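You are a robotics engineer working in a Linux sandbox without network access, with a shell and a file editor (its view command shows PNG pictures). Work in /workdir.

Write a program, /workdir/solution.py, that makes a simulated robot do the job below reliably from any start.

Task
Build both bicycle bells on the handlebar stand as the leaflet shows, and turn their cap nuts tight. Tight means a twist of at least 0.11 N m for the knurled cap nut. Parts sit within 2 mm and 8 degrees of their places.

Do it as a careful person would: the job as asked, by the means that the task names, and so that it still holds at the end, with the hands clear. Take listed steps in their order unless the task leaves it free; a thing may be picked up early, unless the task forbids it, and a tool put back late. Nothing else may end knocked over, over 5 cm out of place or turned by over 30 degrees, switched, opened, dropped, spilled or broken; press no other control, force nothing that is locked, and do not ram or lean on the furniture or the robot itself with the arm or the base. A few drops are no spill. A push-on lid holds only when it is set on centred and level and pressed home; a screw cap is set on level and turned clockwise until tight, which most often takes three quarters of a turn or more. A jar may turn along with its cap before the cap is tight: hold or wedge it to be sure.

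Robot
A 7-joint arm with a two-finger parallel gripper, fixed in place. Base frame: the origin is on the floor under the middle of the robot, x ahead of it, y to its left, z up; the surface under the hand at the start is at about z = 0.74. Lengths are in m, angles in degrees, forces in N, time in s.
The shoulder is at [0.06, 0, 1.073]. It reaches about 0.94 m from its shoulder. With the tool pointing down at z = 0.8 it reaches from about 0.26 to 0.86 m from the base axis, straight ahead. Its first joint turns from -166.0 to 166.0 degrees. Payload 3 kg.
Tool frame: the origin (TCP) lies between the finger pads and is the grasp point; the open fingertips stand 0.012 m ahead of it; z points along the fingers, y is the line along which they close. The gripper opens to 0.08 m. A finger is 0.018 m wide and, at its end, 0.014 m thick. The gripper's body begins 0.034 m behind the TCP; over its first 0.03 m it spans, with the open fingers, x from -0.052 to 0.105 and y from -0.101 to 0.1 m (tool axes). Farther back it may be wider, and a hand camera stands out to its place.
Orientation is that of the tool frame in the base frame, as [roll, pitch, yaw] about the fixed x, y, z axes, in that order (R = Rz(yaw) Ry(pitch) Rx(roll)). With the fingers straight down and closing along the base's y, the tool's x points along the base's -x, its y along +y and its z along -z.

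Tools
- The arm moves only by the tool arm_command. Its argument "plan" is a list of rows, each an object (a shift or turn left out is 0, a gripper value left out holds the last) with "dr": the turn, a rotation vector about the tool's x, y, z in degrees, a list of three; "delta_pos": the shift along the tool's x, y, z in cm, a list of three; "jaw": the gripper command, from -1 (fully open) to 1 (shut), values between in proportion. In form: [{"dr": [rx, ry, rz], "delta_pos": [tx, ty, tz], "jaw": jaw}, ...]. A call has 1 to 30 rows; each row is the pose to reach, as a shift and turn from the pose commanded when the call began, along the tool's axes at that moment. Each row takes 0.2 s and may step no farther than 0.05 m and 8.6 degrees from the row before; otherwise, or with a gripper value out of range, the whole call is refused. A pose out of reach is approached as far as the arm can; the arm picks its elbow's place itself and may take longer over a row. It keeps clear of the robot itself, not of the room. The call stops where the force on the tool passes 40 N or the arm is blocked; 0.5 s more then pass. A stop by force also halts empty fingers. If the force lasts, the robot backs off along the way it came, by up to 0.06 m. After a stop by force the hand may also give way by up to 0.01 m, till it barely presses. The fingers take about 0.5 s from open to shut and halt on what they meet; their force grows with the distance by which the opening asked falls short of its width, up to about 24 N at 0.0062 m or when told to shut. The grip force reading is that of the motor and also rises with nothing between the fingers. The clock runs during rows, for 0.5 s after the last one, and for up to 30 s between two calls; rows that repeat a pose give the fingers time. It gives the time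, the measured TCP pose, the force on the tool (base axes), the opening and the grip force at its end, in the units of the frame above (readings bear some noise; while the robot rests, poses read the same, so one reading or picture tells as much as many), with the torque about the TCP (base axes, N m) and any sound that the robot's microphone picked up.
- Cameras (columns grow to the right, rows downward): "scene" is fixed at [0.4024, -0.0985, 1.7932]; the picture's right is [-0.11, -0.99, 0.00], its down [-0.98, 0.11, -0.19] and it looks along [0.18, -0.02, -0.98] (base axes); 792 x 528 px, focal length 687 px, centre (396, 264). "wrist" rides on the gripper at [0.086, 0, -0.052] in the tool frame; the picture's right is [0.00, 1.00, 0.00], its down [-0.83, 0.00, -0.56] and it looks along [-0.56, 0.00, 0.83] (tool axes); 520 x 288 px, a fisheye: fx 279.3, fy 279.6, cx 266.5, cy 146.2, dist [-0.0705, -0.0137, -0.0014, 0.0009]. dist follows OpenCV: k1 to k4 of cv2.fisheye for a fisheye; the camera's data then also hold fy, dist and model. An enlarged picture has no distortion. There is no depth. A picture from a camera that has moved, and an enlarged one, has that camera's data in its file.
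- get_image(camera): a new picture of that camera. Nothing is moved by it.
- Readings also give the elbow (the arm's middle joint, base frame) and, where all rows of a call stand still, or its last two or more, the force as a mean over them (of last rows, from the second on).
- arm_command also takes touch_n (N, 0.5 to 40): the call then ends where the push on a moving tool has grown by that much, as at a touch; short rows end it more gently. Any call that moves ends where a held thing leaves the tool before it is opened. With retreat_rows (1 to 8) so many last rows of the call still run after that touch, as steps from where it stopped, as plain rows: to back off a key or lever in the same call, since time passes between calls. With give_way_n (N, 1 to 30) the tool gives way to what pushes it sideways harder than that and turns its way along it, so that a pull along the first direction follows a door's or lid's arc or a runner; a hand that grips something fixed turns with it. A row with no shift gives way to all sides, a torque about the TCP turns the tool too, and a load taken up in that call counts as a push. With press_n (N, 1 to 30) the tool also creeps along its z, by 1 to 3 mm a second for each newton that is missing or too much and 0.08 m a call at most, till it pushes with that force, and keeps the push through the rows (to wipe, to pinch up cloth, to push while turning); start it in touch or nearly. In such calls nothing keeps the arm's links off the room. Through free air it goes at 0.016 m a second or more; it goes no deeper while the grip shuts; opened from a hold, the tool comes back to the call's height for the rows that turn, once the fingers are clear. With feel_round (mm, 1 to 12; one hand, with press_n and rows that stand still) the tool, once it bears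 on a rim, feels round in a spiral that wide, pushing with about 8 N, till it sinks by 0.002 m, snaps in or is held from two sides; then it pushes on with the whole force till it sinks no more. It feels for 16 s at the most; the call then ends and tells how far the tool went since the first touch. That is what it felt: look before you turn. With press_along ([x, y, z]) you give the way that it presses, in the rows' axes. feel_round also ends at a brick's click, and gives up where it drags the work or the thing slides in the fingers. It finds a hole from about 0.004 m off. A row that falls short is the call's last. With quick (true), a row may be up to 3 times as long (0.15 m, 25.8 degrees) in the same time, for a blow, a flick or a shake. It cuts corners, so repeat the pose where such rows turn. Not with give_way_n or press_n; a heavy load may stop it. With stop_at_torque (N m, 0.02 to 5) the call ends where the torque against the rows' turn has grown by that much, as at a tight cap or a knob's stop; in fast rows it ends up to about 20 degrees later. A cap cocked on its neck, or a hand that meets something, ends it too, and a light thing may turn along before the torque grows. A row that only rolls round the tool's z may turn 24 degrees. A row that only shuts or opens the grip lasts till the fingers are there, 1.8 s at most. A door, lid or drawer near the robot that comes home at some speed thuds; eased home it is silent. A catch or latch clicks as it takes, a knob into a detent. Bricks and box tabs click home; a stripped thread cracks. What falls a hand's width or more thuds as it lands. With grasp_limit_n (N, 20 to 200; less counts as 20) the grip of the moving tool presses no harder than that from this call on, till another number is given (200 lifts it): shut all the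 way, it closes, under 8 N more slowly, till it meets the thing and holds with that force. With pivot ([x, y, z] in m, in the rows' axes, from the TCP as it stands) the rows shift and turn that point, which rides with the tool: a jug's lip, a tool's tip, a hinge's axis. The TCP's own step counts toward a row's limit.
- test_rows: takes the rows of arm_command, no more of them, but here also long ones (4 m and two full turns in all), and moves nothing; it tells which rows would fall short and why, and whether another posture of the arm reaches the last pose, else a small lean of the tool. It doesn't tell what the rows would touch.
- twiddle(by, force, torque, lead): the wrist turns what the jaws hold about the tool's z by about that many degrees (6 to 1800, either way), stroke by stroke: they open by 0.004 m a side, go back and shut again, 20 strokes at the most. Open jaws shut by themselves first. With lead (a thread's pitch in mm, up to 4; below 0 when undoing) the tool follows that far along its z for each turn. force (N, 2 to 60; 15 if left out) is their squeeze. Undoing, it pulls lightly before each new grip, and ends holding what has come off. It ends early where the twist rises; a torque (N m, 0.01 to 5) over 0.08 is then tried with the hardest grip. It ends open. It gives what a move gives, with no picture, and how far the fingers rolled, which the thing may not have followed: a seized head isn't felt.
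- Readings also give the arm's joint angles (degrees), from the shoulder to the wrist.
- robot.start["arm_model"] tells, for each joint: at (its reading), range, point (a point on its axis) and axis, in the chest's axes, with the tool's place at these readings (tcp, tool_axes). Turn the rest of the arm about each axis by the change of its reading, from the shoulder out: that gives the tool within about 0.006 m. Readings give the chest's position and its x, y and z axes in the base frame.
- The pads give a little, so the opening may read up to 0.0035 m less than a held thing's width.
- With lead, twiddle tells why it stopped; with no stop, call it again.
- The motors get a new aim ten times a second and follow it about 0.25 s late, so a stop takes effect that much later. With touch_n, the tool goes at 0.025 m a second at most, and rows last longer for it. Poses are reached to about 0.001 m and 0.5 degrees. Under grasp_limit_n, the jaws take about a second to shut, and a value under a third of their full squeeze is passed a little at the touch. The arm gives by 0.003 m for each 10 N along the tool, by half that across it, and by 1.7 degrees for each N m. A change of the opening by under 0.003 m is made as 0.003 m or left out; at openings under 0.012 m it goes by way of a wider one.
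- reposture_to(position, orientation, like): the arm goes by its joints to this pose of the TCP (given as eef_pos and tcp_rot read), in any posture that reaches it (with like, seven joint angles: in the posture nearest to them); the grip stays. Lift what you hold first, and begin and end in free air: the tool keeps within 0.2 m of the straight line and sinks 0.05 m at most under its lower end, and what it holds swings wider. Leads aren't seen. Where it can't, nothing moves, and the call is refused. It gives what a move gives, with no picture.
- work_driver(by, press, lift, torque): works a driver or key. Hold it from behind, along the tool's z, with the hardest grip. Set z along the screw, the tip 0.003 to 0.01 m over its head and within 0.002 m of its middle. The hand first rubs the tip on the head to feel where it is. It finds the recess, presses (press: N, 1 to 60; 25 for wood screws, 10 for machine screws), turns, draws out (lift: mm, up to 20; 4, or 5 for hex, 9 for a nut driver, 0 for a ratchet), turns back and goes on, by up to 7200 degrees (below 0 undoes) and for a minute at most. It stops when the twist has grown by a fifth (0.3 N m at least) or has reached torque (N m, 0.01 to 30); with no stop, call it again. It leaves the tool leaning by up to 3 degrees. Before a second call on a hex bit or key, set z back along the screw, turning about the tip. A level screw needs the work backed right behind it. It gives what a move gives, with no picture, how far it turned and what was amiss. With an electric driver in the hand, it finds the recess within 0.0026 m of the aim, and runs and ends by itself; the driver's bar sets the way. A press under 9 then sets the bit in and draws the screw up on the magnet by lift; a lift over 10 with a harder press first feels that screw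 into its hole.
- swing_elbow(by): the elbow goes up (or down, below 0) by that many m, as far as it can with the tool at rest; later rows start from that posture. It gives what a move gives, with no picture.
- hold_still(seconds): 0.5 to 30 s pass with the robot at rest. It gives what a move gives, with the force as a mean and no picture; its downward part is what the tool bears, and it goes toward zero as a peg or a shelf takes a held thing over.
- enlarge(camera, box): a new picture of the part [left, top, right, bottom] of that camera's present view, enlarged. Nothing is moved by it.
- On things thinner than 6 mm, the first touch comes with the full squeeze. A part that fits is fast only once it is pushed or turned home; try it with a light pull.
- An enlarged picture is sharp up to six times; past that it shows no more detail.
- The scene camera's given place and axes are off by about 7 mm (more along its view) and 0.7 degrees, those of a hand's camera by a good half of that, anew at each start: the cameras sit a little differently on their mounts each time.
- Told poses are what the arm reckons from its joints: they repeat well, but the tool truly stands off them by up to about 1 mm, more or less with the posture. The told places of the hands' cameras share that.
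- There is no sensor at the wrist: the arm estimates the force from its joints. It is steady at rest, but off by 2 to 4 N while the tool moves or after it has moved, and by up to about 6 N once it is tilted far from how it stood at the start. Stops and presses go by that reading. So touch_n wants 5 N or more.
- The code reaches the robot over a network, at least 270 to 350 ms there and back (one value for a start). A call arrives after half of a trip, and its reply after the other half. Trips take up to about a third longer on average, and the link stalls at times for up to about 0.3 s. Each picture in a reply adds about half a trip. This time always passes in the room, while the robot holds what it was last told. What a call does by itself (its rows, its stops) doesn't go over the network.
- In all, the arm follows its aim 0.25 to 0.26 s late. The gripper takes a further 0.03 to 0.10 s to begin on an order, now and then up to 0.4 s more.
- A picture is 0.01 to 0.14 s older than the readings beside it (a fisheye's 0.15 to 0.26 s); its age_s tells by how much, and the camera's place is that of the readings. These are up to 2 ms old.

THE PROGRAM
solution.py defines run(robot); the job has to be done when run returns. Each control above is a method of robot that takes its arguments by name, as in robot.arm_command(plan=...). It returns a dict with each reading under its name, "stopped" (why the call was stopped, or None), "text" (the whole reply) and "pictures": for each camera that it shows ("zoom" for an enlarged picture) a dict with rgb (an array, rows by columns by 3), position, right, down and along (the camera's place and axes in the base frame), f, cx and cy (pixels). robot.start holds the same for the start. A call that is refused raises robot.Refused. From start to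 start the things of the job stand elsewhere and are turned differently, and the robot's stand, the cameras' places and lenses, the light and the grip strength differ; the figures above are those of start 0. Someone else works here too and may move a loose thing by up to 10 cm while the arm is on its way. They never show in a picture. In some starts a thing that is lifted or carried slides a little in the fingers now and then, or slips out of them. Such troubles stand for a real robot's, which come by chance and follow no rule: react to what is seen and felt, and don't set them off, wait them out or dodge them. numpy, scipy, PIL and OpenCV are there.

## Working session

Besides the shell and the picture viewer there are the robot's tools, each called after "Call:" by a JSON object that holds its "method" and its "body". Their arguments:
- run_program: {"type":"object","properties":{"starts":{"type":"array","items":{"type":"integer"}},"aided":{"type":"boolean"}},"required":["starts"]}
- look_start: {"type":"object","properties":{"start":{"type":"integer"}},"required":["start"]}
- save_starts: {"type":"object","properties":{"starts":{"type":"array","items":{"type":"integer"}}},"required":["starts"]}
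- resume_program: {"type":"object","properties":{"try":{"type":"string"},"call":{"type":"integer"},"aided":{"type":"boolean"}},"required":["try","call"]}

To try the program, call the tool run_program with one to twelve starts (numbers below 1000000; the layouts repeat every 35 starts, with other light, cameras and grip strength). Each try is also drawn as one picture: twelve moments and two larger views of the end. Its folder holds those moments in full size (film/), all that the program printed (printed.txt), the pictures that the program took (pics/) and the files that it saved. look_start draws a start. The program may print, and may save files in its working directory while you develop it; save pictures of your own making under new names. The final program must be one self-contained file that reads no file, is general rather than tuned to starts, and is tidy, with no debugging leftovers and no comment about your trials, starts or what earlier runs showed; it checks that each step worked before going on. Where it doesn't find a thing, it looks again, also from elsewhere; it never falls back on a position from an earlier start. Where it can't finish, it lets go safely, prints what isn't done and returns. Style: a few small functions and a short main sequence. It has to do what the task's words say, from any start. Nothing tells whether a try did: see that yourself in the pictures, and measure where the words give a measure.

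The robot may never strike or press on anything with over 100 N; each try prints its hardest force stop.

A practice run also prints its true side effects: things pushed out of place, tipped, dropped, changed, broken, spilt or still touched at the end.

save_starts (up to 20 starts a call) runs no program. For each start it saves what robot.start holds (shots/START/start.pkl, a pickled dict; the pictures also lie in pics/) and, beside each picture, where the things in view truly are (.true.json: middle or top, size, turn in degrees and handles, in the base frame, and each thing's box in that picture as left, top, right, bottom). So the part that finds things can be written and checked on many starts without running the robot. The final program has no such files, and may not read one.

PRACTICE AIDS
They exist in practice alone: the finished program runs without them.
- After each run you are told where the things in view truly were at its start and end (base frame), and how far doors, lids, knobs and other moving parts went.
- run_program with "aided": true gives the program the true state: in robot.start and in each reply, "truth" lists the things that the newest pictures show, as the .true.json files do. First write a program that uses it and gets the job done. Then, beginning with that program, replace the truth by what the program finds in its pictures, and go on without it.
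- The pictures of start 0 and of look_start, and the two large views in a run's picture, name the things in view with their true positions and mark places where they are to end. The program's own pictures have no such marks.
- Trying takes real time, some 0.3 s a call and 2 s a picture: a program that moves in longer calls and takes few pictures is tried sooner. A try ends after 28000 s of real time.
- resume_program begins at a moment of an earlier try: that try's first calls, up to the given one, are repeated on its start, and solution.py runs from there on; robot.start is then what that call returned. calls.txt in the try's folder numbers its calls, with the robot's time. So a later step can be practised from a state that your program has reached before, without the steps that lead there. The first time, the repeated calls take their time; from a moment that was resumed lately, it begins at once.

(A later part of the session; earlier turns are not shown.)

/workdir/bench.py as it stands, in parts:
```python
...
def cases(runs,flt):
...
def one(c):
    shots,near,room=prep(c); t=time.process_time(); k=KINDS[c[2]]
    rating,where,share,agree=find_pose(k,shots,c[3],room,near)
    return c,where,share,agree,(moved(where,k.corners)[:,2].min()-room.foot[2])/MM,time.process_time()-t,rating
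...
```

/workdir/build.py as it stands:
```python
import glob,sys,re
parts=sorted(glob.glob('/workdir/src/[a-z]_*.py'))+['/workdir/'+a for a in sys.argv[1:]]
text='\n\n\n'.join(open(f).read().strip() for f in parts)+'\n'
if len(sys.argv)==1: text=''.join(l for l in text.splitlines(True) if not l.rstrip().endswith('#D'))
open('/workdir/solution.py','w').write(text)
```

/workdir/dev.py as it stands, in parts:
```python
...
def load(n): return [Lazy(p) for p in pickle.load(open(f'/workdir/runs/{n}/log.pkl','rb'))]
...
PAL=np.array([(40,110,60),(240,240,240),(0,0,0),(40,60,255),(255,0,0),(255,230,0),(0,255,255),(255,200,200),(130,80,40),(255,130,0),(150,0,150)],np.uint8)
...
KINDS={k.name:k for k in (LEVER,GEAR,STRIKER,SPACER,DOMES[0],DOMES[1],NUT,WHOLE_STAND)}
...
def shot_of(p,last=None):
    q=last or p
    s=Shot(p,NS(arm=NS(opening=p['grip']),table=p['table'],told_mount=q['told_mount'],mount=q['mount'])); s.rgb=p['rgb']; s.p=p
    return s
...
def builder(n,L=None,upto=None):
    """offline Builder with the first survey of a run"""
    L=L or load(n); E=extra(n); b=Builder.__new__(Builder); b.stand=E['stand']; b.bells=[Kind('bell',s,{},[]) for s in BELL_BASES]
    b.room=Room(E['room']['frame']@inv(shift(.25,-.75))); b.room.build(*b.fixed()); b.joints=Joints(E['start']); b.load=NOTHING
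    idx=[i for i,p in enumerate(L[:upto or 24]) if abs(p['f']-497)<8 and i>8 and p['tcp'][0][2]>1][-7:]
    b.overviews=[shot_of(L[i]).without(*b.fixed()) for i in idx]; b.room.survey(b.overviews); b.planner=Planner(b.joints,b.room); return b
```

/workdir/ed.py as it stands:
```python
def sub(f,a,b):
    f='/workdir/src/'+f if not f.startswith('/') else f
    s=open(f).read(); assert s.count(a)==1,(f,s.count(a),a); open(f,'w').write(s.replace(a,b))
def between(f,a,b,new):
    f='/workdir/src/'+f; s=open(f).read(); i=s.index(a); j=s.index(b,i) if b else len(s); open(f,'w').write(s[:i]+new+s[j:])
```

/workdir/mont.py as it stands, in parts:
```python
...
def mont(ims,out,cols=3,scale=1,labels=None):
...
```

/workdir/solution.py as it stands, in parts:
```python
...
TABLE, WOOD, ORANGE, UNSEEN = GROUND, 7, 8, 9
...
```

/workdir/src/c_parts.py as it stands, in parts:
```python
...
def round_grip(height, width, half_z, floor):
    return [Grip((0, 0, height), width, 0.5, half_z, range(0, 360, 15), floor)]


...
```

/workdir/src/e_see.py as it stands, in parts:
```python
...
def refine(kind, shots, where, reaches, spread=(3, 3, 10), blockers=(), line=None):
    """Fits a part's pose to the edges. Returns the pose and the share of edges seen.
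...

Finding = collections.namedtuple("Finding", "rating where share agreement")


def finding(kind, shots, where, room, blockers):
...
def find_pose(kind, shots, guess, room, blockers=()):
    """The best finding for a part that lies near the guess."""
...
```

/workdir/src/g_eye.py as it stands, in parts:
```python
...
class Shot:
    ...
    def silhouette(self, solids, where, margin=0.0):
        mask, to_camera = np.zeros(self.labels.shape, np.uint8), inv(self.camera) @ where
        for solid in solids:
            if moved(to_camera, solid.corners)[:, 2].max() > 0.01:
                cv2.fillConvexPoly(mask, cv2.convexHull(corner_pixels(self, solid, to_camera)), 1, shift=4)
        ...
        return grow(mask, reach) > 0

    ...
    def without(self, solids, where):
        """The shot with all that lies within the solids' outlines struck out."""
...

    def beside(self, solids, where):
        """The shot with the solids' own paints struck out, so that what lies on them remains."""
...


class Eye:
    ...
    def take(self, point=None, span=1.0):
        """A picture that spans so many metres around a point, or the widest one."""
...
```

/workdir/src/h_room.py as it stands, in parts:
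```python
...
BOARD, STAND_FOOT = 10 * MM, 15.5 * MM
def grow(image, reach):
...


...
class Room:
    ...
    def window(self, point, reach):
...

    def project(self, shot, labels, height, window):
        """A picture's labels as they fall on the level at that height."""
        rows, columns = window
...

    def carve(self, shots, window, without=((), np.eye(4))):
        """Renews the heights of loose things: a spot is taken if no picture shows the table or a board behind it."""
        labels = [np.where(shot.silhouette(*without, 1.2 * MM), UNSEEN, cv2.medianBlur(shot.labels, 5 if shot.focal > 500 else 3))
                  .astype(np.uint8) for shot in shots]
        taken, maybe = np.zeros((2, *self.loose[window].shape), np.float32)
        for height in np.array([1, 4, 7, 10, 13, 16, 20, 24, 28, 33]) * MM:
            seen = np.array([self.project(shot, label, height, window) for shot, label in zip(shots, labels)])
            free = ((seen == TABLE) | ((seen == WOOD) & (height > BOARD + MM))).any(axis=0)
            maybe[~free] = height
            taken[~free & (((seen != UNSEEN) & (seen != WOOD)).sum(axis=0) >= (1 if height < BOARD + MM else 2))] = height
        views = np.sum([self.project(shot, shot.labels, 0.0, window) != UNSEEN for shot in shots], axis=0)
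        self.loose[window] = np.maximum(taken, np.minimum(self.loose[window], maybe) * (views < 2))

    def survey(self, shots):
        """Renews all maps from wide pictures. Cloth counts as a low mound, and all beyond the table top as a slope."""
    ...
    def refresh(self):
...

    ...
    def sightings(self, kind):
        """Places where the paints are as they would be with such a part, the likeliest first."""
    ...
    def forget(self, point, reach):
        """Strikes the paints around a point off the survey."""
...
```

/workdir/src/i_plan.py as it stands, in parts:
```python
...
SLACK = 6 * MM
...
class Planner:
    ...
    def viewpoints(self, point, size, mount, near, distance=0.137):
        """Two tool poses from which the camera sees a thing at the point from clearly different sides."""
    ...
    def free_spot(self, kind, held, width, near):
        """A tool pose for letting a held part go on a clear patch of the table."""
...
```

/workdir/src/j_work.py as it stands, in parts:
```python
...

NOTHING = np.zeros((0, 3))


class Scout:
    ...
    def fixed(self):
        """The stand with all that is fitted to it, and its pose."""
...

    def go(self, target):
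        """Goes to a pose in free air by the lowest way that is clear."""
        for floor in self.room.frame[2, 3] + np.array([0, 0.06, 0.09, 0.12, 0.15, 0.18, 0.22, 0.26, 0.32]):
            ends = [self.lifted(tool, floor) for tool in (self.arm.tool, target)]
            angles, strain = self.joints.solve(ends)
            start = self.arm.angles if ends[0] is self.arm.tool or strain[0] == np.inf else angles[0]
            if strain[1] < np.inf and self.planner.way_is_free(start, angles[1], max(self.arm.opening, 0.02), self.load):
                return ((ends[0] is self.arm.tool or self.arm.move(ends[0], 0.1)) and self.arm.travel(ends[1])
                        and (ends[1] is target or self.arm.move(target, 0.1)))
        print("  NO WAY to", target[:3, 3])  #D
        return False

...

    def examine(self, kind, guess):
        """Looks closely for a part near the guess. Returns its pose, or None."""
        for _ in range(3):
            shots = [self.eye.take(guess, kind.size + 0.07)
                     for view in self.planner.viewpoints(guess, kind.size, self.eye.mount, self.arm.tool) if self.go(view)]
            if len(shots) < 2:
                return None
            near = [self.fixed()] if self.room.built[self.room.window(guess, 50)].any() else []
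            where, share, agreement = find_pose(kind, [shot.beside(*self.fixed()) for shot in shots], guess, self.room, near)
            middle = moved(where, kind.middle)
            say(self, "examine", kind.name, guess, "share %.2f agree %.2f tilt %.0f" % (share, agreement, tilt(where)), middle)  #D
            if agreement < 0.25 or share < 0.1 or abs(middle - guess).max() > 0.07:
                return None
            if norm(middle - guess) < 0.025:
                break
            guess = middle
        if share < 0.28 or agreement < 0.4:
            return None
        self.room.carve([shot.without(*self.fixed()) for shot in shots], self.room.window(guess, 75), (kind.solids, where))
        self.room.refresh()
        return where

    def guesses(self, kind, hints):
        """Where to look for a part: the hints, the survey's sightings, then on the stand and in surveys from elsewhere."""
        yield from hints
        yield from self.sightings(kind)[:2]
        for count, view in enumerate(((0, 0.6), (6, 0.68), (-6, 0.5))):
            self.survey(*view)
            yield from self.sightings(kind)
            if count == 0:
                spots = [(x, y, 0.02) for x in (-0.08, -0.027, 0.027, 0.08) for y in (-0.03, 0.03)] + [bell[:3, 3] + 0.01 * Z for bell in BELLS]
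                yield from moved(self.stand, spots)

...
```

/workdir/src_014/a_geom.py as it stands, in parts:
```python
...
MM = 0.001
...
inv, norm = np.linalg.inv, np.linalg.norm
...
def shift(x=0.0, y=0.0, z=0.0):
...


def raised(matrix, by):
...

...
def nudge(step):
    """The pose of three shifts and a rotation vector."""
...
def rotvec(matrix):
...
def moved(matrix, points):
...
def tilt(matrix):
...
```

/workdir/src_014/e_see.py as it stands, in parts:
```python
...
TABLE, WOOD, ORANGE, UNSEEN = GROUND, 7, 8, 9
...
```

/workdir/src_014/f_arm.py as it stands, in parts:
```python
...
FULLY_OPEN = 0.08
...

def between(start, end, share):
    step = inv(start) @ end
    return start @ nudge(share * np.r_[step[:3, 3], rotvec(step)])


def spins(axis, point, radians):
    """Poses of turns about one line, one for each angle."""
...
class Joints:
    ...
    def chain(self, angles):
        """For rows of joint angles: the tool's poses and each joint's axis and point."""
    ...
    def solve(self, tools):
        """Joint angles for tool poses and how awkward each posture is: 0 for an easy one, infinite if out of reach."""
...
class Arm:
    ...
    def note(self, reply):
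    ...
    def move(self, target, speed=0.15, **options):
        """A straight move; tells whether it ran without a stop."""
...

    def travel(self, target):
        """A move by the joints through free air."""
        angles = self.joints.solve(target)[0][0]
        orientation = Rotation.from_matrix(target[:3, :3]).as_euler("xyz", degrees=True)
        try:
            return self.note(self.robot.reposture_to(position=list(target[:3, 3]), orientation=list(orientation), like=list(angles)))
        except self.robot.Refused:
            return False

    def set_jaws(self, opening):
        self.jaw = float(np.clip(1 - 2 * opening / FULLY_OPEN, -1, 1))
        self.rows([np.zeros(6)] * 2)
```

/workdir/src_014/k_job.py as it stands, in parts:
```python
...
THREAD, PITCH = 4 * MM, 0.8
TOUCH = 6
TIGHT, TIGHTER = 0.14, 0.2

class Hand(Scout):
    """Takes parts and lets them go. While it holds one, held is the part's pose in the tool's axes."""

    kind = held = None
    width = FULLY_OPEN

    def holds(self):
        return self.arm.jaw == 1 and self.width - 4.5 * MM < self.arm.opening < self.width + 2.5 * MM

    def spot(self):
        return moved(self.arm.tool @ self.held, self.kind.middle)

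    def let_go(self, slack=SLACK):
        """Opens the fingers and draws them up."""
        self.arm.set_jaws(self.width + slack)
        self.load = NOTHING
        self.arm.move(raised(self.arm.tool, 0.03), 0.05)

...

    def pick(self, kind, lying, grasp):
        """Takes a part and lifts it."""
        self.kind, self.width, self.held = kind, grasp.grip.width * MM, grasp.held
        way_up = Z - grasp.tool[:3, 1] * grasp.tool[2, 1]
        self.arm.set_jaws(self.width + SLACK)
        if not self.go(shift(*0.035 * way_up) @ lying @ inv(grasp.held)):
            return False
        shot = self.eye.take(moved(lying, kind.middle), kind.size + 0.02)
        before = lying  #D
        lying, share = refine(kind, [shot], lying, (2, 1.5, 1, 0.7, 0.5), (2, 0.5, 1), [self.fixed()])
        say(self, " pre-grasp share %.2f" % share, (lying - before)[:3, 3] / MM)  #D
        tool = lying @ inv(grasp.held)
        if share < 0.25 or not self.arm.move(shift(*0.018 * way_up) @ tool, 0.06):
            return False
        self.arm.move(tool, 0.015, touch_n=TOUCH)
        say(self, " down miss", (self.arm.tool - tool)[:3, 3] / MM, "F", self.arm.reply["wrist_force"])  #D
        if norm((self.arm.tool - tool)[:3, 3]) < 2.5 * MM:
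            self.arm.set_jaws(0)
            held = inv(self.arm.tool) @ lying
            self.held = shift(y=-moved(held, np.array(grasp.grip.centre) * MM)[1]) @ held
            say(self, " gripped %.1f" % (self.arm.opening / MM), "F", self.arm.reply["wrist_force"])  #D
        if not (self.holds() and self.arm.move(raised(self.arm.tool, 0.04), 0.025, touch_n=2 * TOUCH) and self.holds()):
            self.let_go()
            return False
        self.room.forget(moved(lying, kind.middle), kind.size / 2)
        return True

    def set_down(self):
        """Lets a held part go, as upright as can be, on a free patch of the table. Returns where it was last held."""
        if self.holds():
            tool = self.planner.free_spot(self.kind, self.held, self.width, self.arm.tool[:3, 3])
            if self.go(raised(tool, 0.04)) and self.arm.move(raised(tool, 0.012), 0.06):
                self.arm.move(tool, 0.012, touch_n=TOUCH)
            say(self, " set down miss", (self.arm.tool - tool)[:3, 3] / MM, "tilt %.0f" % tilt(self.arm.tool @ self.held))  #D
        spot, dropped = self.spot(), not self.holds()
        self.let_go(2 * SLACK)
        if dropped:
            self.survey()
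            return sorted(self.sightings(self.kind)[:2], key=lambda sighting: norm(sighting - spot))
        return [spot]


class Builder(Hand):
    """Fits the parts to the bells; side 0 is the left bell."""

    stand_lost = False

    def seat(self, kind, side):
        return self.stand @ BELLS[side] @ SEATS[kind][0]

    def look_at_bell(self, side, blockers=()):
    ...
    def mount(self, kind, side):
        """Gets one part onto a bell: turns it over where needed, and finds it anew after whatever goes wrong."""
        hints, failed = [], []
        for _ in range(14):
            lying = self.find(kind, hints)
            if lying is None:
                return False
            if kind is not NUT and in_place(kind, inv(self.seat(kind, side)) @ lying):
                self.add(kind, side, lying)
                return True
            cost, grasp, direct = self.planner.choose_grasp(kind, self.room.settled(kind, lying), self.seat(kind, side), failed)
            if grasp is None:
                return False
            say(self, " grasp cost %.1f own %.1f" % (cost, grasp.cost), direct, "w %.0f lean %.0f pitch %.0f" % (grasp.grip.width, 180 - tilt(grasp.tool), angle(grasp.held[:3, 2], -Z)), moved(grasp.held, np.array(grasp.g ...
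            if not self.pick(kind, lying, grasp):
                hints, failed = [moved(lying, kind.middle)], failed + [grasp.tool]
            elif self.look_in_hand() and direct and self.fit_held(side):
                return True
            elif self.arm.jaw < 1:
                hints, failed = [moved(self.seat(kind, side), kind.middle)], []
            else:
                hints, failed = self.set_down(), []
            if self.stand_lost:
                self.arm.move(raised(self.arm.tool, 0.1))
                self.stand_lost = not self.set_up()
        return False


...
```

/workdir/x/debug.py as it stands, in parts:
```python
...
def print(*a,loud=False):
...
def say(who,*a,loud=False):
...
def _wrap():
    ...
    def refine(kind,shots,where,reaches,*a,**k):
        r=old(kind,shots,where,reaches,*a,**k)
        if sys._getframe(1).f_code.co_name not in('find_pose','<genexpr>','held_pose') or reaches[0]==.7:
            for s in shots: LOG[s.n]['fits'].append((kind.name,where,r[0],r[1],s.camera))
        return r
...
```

View /workdir/v/m.png

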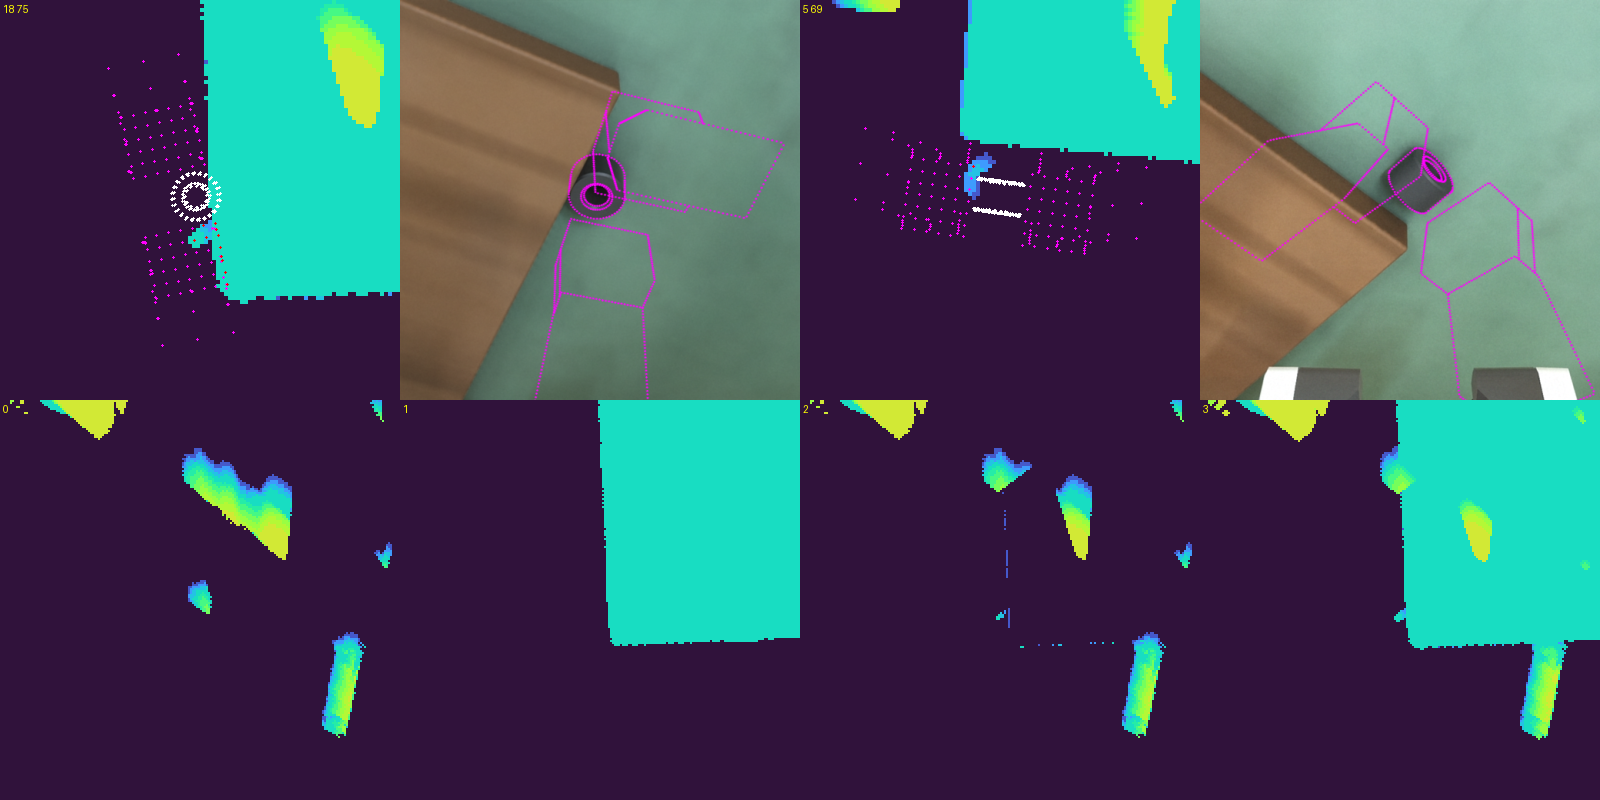

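```bash
cd /workdir && export OMP_NUM_THREADS=1 OPENBLAS_NUM_THREADS=1 && python - <<'E'
from ed import *
sub('h_room.py','''            taken[~free & (((seen != UNSEEN) & (seen != WOOD)).sum(axis=0) >= (1 if height < BOARD + MM else 2))] = height
''','''            shown = ((seen != UNSEEN) & (seen != WOOD)).sum(axis=0) >= (1 if height < BOARD + MM else 2)
            taken[ndimage.binary_opening(shown & ~free, np.ones((2, 2)))] = height
''')
between('f_arm.py','    def travel(','    def set_jaws','''    def travel(self, target, angles=None, splits=2):
        """A move by the joints through free air; one that is too wide for the robot is made in halves."""
        angles = self.joints.solve(target)[0][0] if angles is None else angles
        orientation = Rotation.from_matrix(target[:3, :3]).as_euler("xyz", degrees=True)
        try:
            return self.note(self.robot.reposture_to(position=list(target[:3, 3]), orientation=list(orientation), like=list(angles)))
        except self.robot.Refused as refusal:
            print("  REFUSED", str(refusal)[:150], self.angles, angles.round())  #D
            halfway = (self.angles + angles) / 2
            return (splits > 0 and self.travel(self.joints.chain(halfway[None])[0][0], halfway, splits - 1)
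                    and self.travel(target, angles, splits - 1))

''')
sub('f_arm.py','''def between(start, end, share):
    step = inv(start) @ end
    return start @ nudge(share * np.r_[step[:3, 3], rotvec(step)])


''','')
sub('j_work.py','''                return ((ends[0] is self.arm.tool or self.arm.move(ends[0], 0.1)) and self.arm.travel(ends[1])
                        and (ends[1] is target or self.arm.move(target, 0.1)))''','''                return ((ends[0] is self.arm.tool or self.arm.move(ends[0], 0.1)) and self.arm.travel(ends[1])
                        and (ends[1] is target or self.arm.move(target, 0.025, touch_n=2 * TOUCH)))''')
sub('j_work.py','NOTHING = np.zeros((0, 3))\n','NOTHING = np.zeros((0, 3))\nTOUCH = 6\n')
sub('k_job.py','TOUCH = 6\n','')
between('j_work.py','    def examine(','    def guesses(','''    def examine(self, kind, guess):
        """Looks closely for a part near the guess. Returns its pose, or None."""
        for _ in range(3):
            shots = [self.eye.take(guess, kind.size + 0.07)
                     for view in self.planner.viewpoints(guess, kind.size, self.eye.mount, self.arm.tool) if self.go(view)]
            if len(shots) < 2:
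                return None
            near = [self.fixed()] if self.room.built[self.room.window(guess, 50)].any() else []
            found = find_pose(kind, [shot.beside(*self.fixed()) for shot in shots], guess, self.room, near)
            middle = moved(found.where, kind.middle)
            say(self, "examine", kind.name, guess, "share %.2f agree %.2f tilt %.0f" % (found.share, found.agreement, tilt(found.where)), middle, "R %.1f" % found.rating)  #D
            if found.agreement < 0.25 or found.share < 0.1 or abs(middle - guess).max() > 0.07:
                return None
            if norm(middle - guess) < (0.025 if found.rating > RECOGNISED else 0.008):
                break
            guess = middle
        if found.rating < RECOGNISED:
            return None
        self.room.carve([shot.without(*self.fixed()) for shot in shots], self.room.window(guess, 75), (kind.solids, found.where))
        self.room.refresh()
        return found.where

''')
sub('e_see.py','''Finding = collections.namedtuple("Finding", "rating where share agreement")
''','''Finding = collections.namedtuple("Finding", "rating where share agreement")
RECOGNISED = 1.95
''')
sub('j_work.py','(6, 0.68)','(6, 0.64)')
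between('k_job.py','    kind = held = None','    def spot(','''    kind = held = None
    width = FULLY_OPEN

    def holds(self):
        return self.arm.jaw == 1 and 2 * MM < self.arm.opening < self.width + 2.5 * MM

''')
between('k_job.py','    def pick(','class Builder','''    def pick(self, kind, lying, grasp):
        """Takes a part and lifts it."""
        self.kind, self.width, self.held = kind, grasp.grip.width * MM, grasp.held
        way_up = Z - grasp.tool[:3, 1] * grasp.tool[2, 1]
        self.arm.set_jaws(self.width + SLACK)
        if not self.go(shift(*0.035 * way_up) @ lying @ inv(grasp.held)):
            return False
        shot = self.eye.take(moved(lying, kind.middle), kind.size + 0.02)
        before = lying  #D
        lying, share = refine(kind, [shot], lying, (2, 1.5, 1, 0.7, 0.5), (2, 0.5, 1), [self.fixed()])
        say(self, " pre-grasp share %.2f" % share, (lying - before)[:3, 3] / MM)  #D
        if share < 0.22:
            return False
        tool = lying @ inv(grasp.held)
        self.arm.move(tool, 0.018, touch_n=TOUCH)
        say(self, " down miss", (self.arm.tool - tool)[:3, 3] / MM, "F", self.arm.reply["wrist_force"])  #D
        if norm((self.arm.tool - tool)[:3, 3]) < 2.5 * MM:
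            self.arm.set_jaws(0)
            held = inv(self.arm.tool) @ lying
            self.held = shift(y=(grasp.held - held)[1, 3]) @ held
            say(self, " gripped %.1f" % (self.arm.opening / MM), "F", self.arm.reply["wrist_force"])  #D
        if not (self.holds() and self.arm.move(raised(self.arm.tool, 0.04), 0.025, touch_n=2 * TOUCH) and self.holds()):
            self.let_go()
            return False
        self.room.forget(moved(lying, kind.middle), kind.size / 2 + 5 * MM)
        return True

    def set_down(self):
        """Lets a held part go, as upright as can be, on a free patch of the table. Returns where to look for it."""
        if self.holds():
            self.width = self.arm.opening + MM
            tool = self.planner.free_spot(self.kind, self.held, self.width, self.arm.tool[:3, 3])
            if not self.go(raised(tool, 0.03)):
                tool = raised(self.arm.tool, tool[2, 3] - self.arm.tool[2, 3])
            if self.holds():
                self.arm.move(tool, 0.018, touch_n=TOUCH)
            say(self, " set down miss", (self.arm.tool - tool)[:3, 3] / MM, "tilt %.0f" % tilt(self.arm.tool @ self.held))  #D
        spot, dropped = self.spot(), not self.holds()
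        self.let_go(2 * SLACK)
        if dropped:
            self.survey()
            return sorted(self.sightings(self.kind)[:2], key=lambda sighting: norm(sighting - spot))
        return [spot]


''')
sub('k_job.py','''            if grasp is None:
                return False
''','''            if grasp is None:
                hints = []
                continue
''')
sub('k_job.py','''moved(grasp.held, np.array(grasp.grip.centre) * MM) / MM)''','''"rough" if grasp.grip.centre is None else moved(grasp.held, np.array(grasp.grip.centre) * MM) / MM)''')
E
python t3.py 014_start18:75 && python build.py x/debug.py && sed -i 's/where,share,agree=find_pose/_,where,share,agree=find_pose/' t2.py; sed -n '/^    global find_pose/,/return r/p' x/debug.py
```

```text
014_start18 75 spacer tilt 3 cost 26.4 own 26.3 crowd 23.8 True  w 12 lean 2 pitch 4 ytilt 1 release tilt 0 2.1s
    global find_pose
    oldf=find_pose
    def find_pose(kind,shots,guess,*a,**k):
        r=oldf(kind,shots,guess,*a,**k)
        for s in shots: LOG[s.n]['fits'].append((kind.name,shift(*guess),r[0],r[1],s.camera))
        return r
```

```bash
cd /workdir && export OMP_NUM_THREADS=1 OPENBLAS_NUM_THREADS=1 && sed -i 's/shift(\*guess),r\[0\],r\[1\],s.camera/shift(*guess),r.where,r.share,s.camera/' x/debug.py && sed -i "s/not in('find_pose','<genexpr>','held_pose')/not in('find_pose','finding','<genexpr>','held_pose')/" x/debug.py && cat > t5.py <<'E'
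from bench import *
r,i=sys.argv[1].split(':'); L=load(r); b=builder(r,L); room=b.room
c=[c for c in cases([r],'.') if c[1]==int(i)][0]; k=KINDS[c[2]]
shots=[shot_of(L[j]) for j in (c[1]-1,c[1])]
f=find_pose(k,[s.beside(*b.fixed()) for s in shots],c[3],room,[b.fixed()])
w=room.window(moved(f.where,k.middle),25)
labels=[np.where(s.silhouette(k.solids,f.where,1.2*MM),UNSEEN,cv2.medianBlur(s.labels,5)).astype(np.uint8) for s in shots]
ims=[cv2.resize(np.ascontiguousarray(PAL[room.project(s,l,h*MM,w)][::-1,::-1]),(250,250),interpolation=cv2.INTER_NEAREST) for s,l in zip(shots,labels) for h in (1,4,7,10,13)]
mont(ims,'v/m.png',5)
E
python t5.py 014_start18:75
```

```text
(no output)
```

View /workdir/v/m.png

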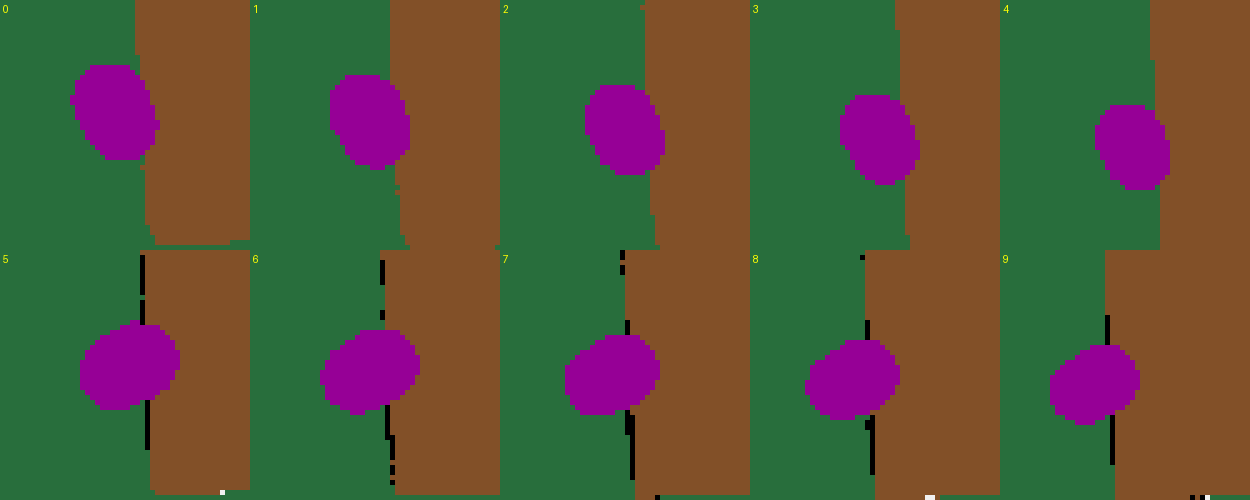

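```bash
cd /workdir && export OMP_NUM_THREADS=1 OPENBLAS_NUM_THREADS=1 && python - <<'E'
from ed import *
between('h_room.py','            free = ((seen == TABLE)','        views =','''            if height < BOARD + MM:
                free = (seen == TABLE).any(axis=0)
                shown = np.any([(view != UNSEEN) > grow(np.uint8(view == WOOD), 2) for view in seen], axis=0)
            else:
                free, shown = ((seen == TABLE) | (seen == WOOD)).any(axis=0), (seen != UNSEEN).sum(axis=0) >= 2
            maybe[~free], taken[shown & ~free] = height, height
''')
E
python t3.py 014_start18:75 014_start5:69,59 014_start25:48 && python build.py x/debug.py && python -m pyflakes solution.py 2>&1 | head
```

```text
014_start18 75 spacer tilt 3 cost 18.6 own 17.5 crowd 14.9 True  w 12 lean 22 pitch 20 ytilt 1 release tilt 1 2.4s
014_start5 59 striker tilt 20 cost 6.3 own 6.2 crowd 3.7 True  w 12 lean 20 pitch 0 ytilt -10 release tilt 0 1.0s
014_start5 69 spacer tilt 89 cost 16.5 own 5.2 crowd 3.6 False  w 12 lean 9 pitch 80 ytilt -0 release tilt 28 2.0s
014_start25 48 striker tilt 17 cost 9.3 own 8.8 crowd 3.0 True  w 12 lean 12 pitch 12 ytilt 12 release tilt 0 0.9s
python3.13: No module named pyflakes
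```

```bash
cd /workdir && export OMP_NUM_THREADS=1 OPENBLAS_NUM_THREADS=1 && python - <<'E'
from ed import *
sub('b_solid.py','range(0, 360, 15), floor','range(0, 360, 6), floor') if 'range(0, 360, 15), floor' in open('src/b_solid.py').read() else sub('c_parts.py','range(0, 360, 15), floor','range(0, 360, 6), floor')
E
python t3.py 014_start18:75,111 014_start5:69 014_start28:110,133,137 && python build.py x/debug.py && cat > lint.py <<'E'
import ast,builtins,re
s=open('solution.py').read(); t=ast.parse(s)
names={n.id for n in ast.walk(t) if isinstance(n,ast.Name) and isinstance(n.ctx,ast.Load)}
defs={n.name for n in ast.walk(t) if isinstance(n,(ast.FunctionDef,ast.ClassDef))}|{n.id for n in ast.walk(t) if isinstance(n,ast.Name) and isinstance(n.ctx,ast.Store)}|{a.arg for a in ast.walk(t) if isinstance(a,ast.arg)}|{(a.asname or a.name).split('.')[0] for n in ast.walk(t) if isinstance(n,(ast.Import,ast.ImportFrom)) for a in n.names}|{n.name for n in ast.walk(t) if isinstance(n,ast.ExceptHandler)}
print('undefined',names-defs-set(dir(builtins)))
print('unused',[d for d in defs if d and len(re.findall(r'\b'+d+r'\b',s))==1])
print('long',[i+1 for i,l in enumerate(s.split('\n')) if len(l)>150 and not l.endswith('#D')], 'lines',s.count('\n'))
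E
python lint.py
```

```text
014_start18 75 spacer tilt 3 cost 1.7 own 1.6 crowd 0.0 True  w 12 lean 3 pitch 0 ytilt 1 release tilt 0 2.6s
014_start18 111 brass dome tilt 16 cost 8.9 own 1.0 crowd 0.0 False  w 58 lean 42 pitch 56 ytilt 6 release tilt 4 1.7s
014_start5 69 spacer tilt 89 cost 13.1 own 2.2 crowd 0.7 False  w 12 lean 11 pitch 80 ytilt -6 release tilt 28 1.8s
014_start28 110 cap nut tilt 88 cost 9.6 own 0.4 crowd 0.0 False  w 15 lean 36 pitch 52 ytilt -0 release tilt 17 1.7s
014_start28 133 cap nut tilt 164 cost 26.3 own 0.3 crowd 0.0 False  w 15 lean 8 pitch 172 ytilt 3 release tilt 120 3.2s
014_start28 137 cap nut tilt 179 cost 22.4 own 1.9 crowd 0.0 False rough w 15 lean 36 pitch 143 ytilt 0 release tilt 92 3.5s
undefined set()
unused []
long [701, 1143, 1461, 1467, 1487, 1503] lines 1503
```

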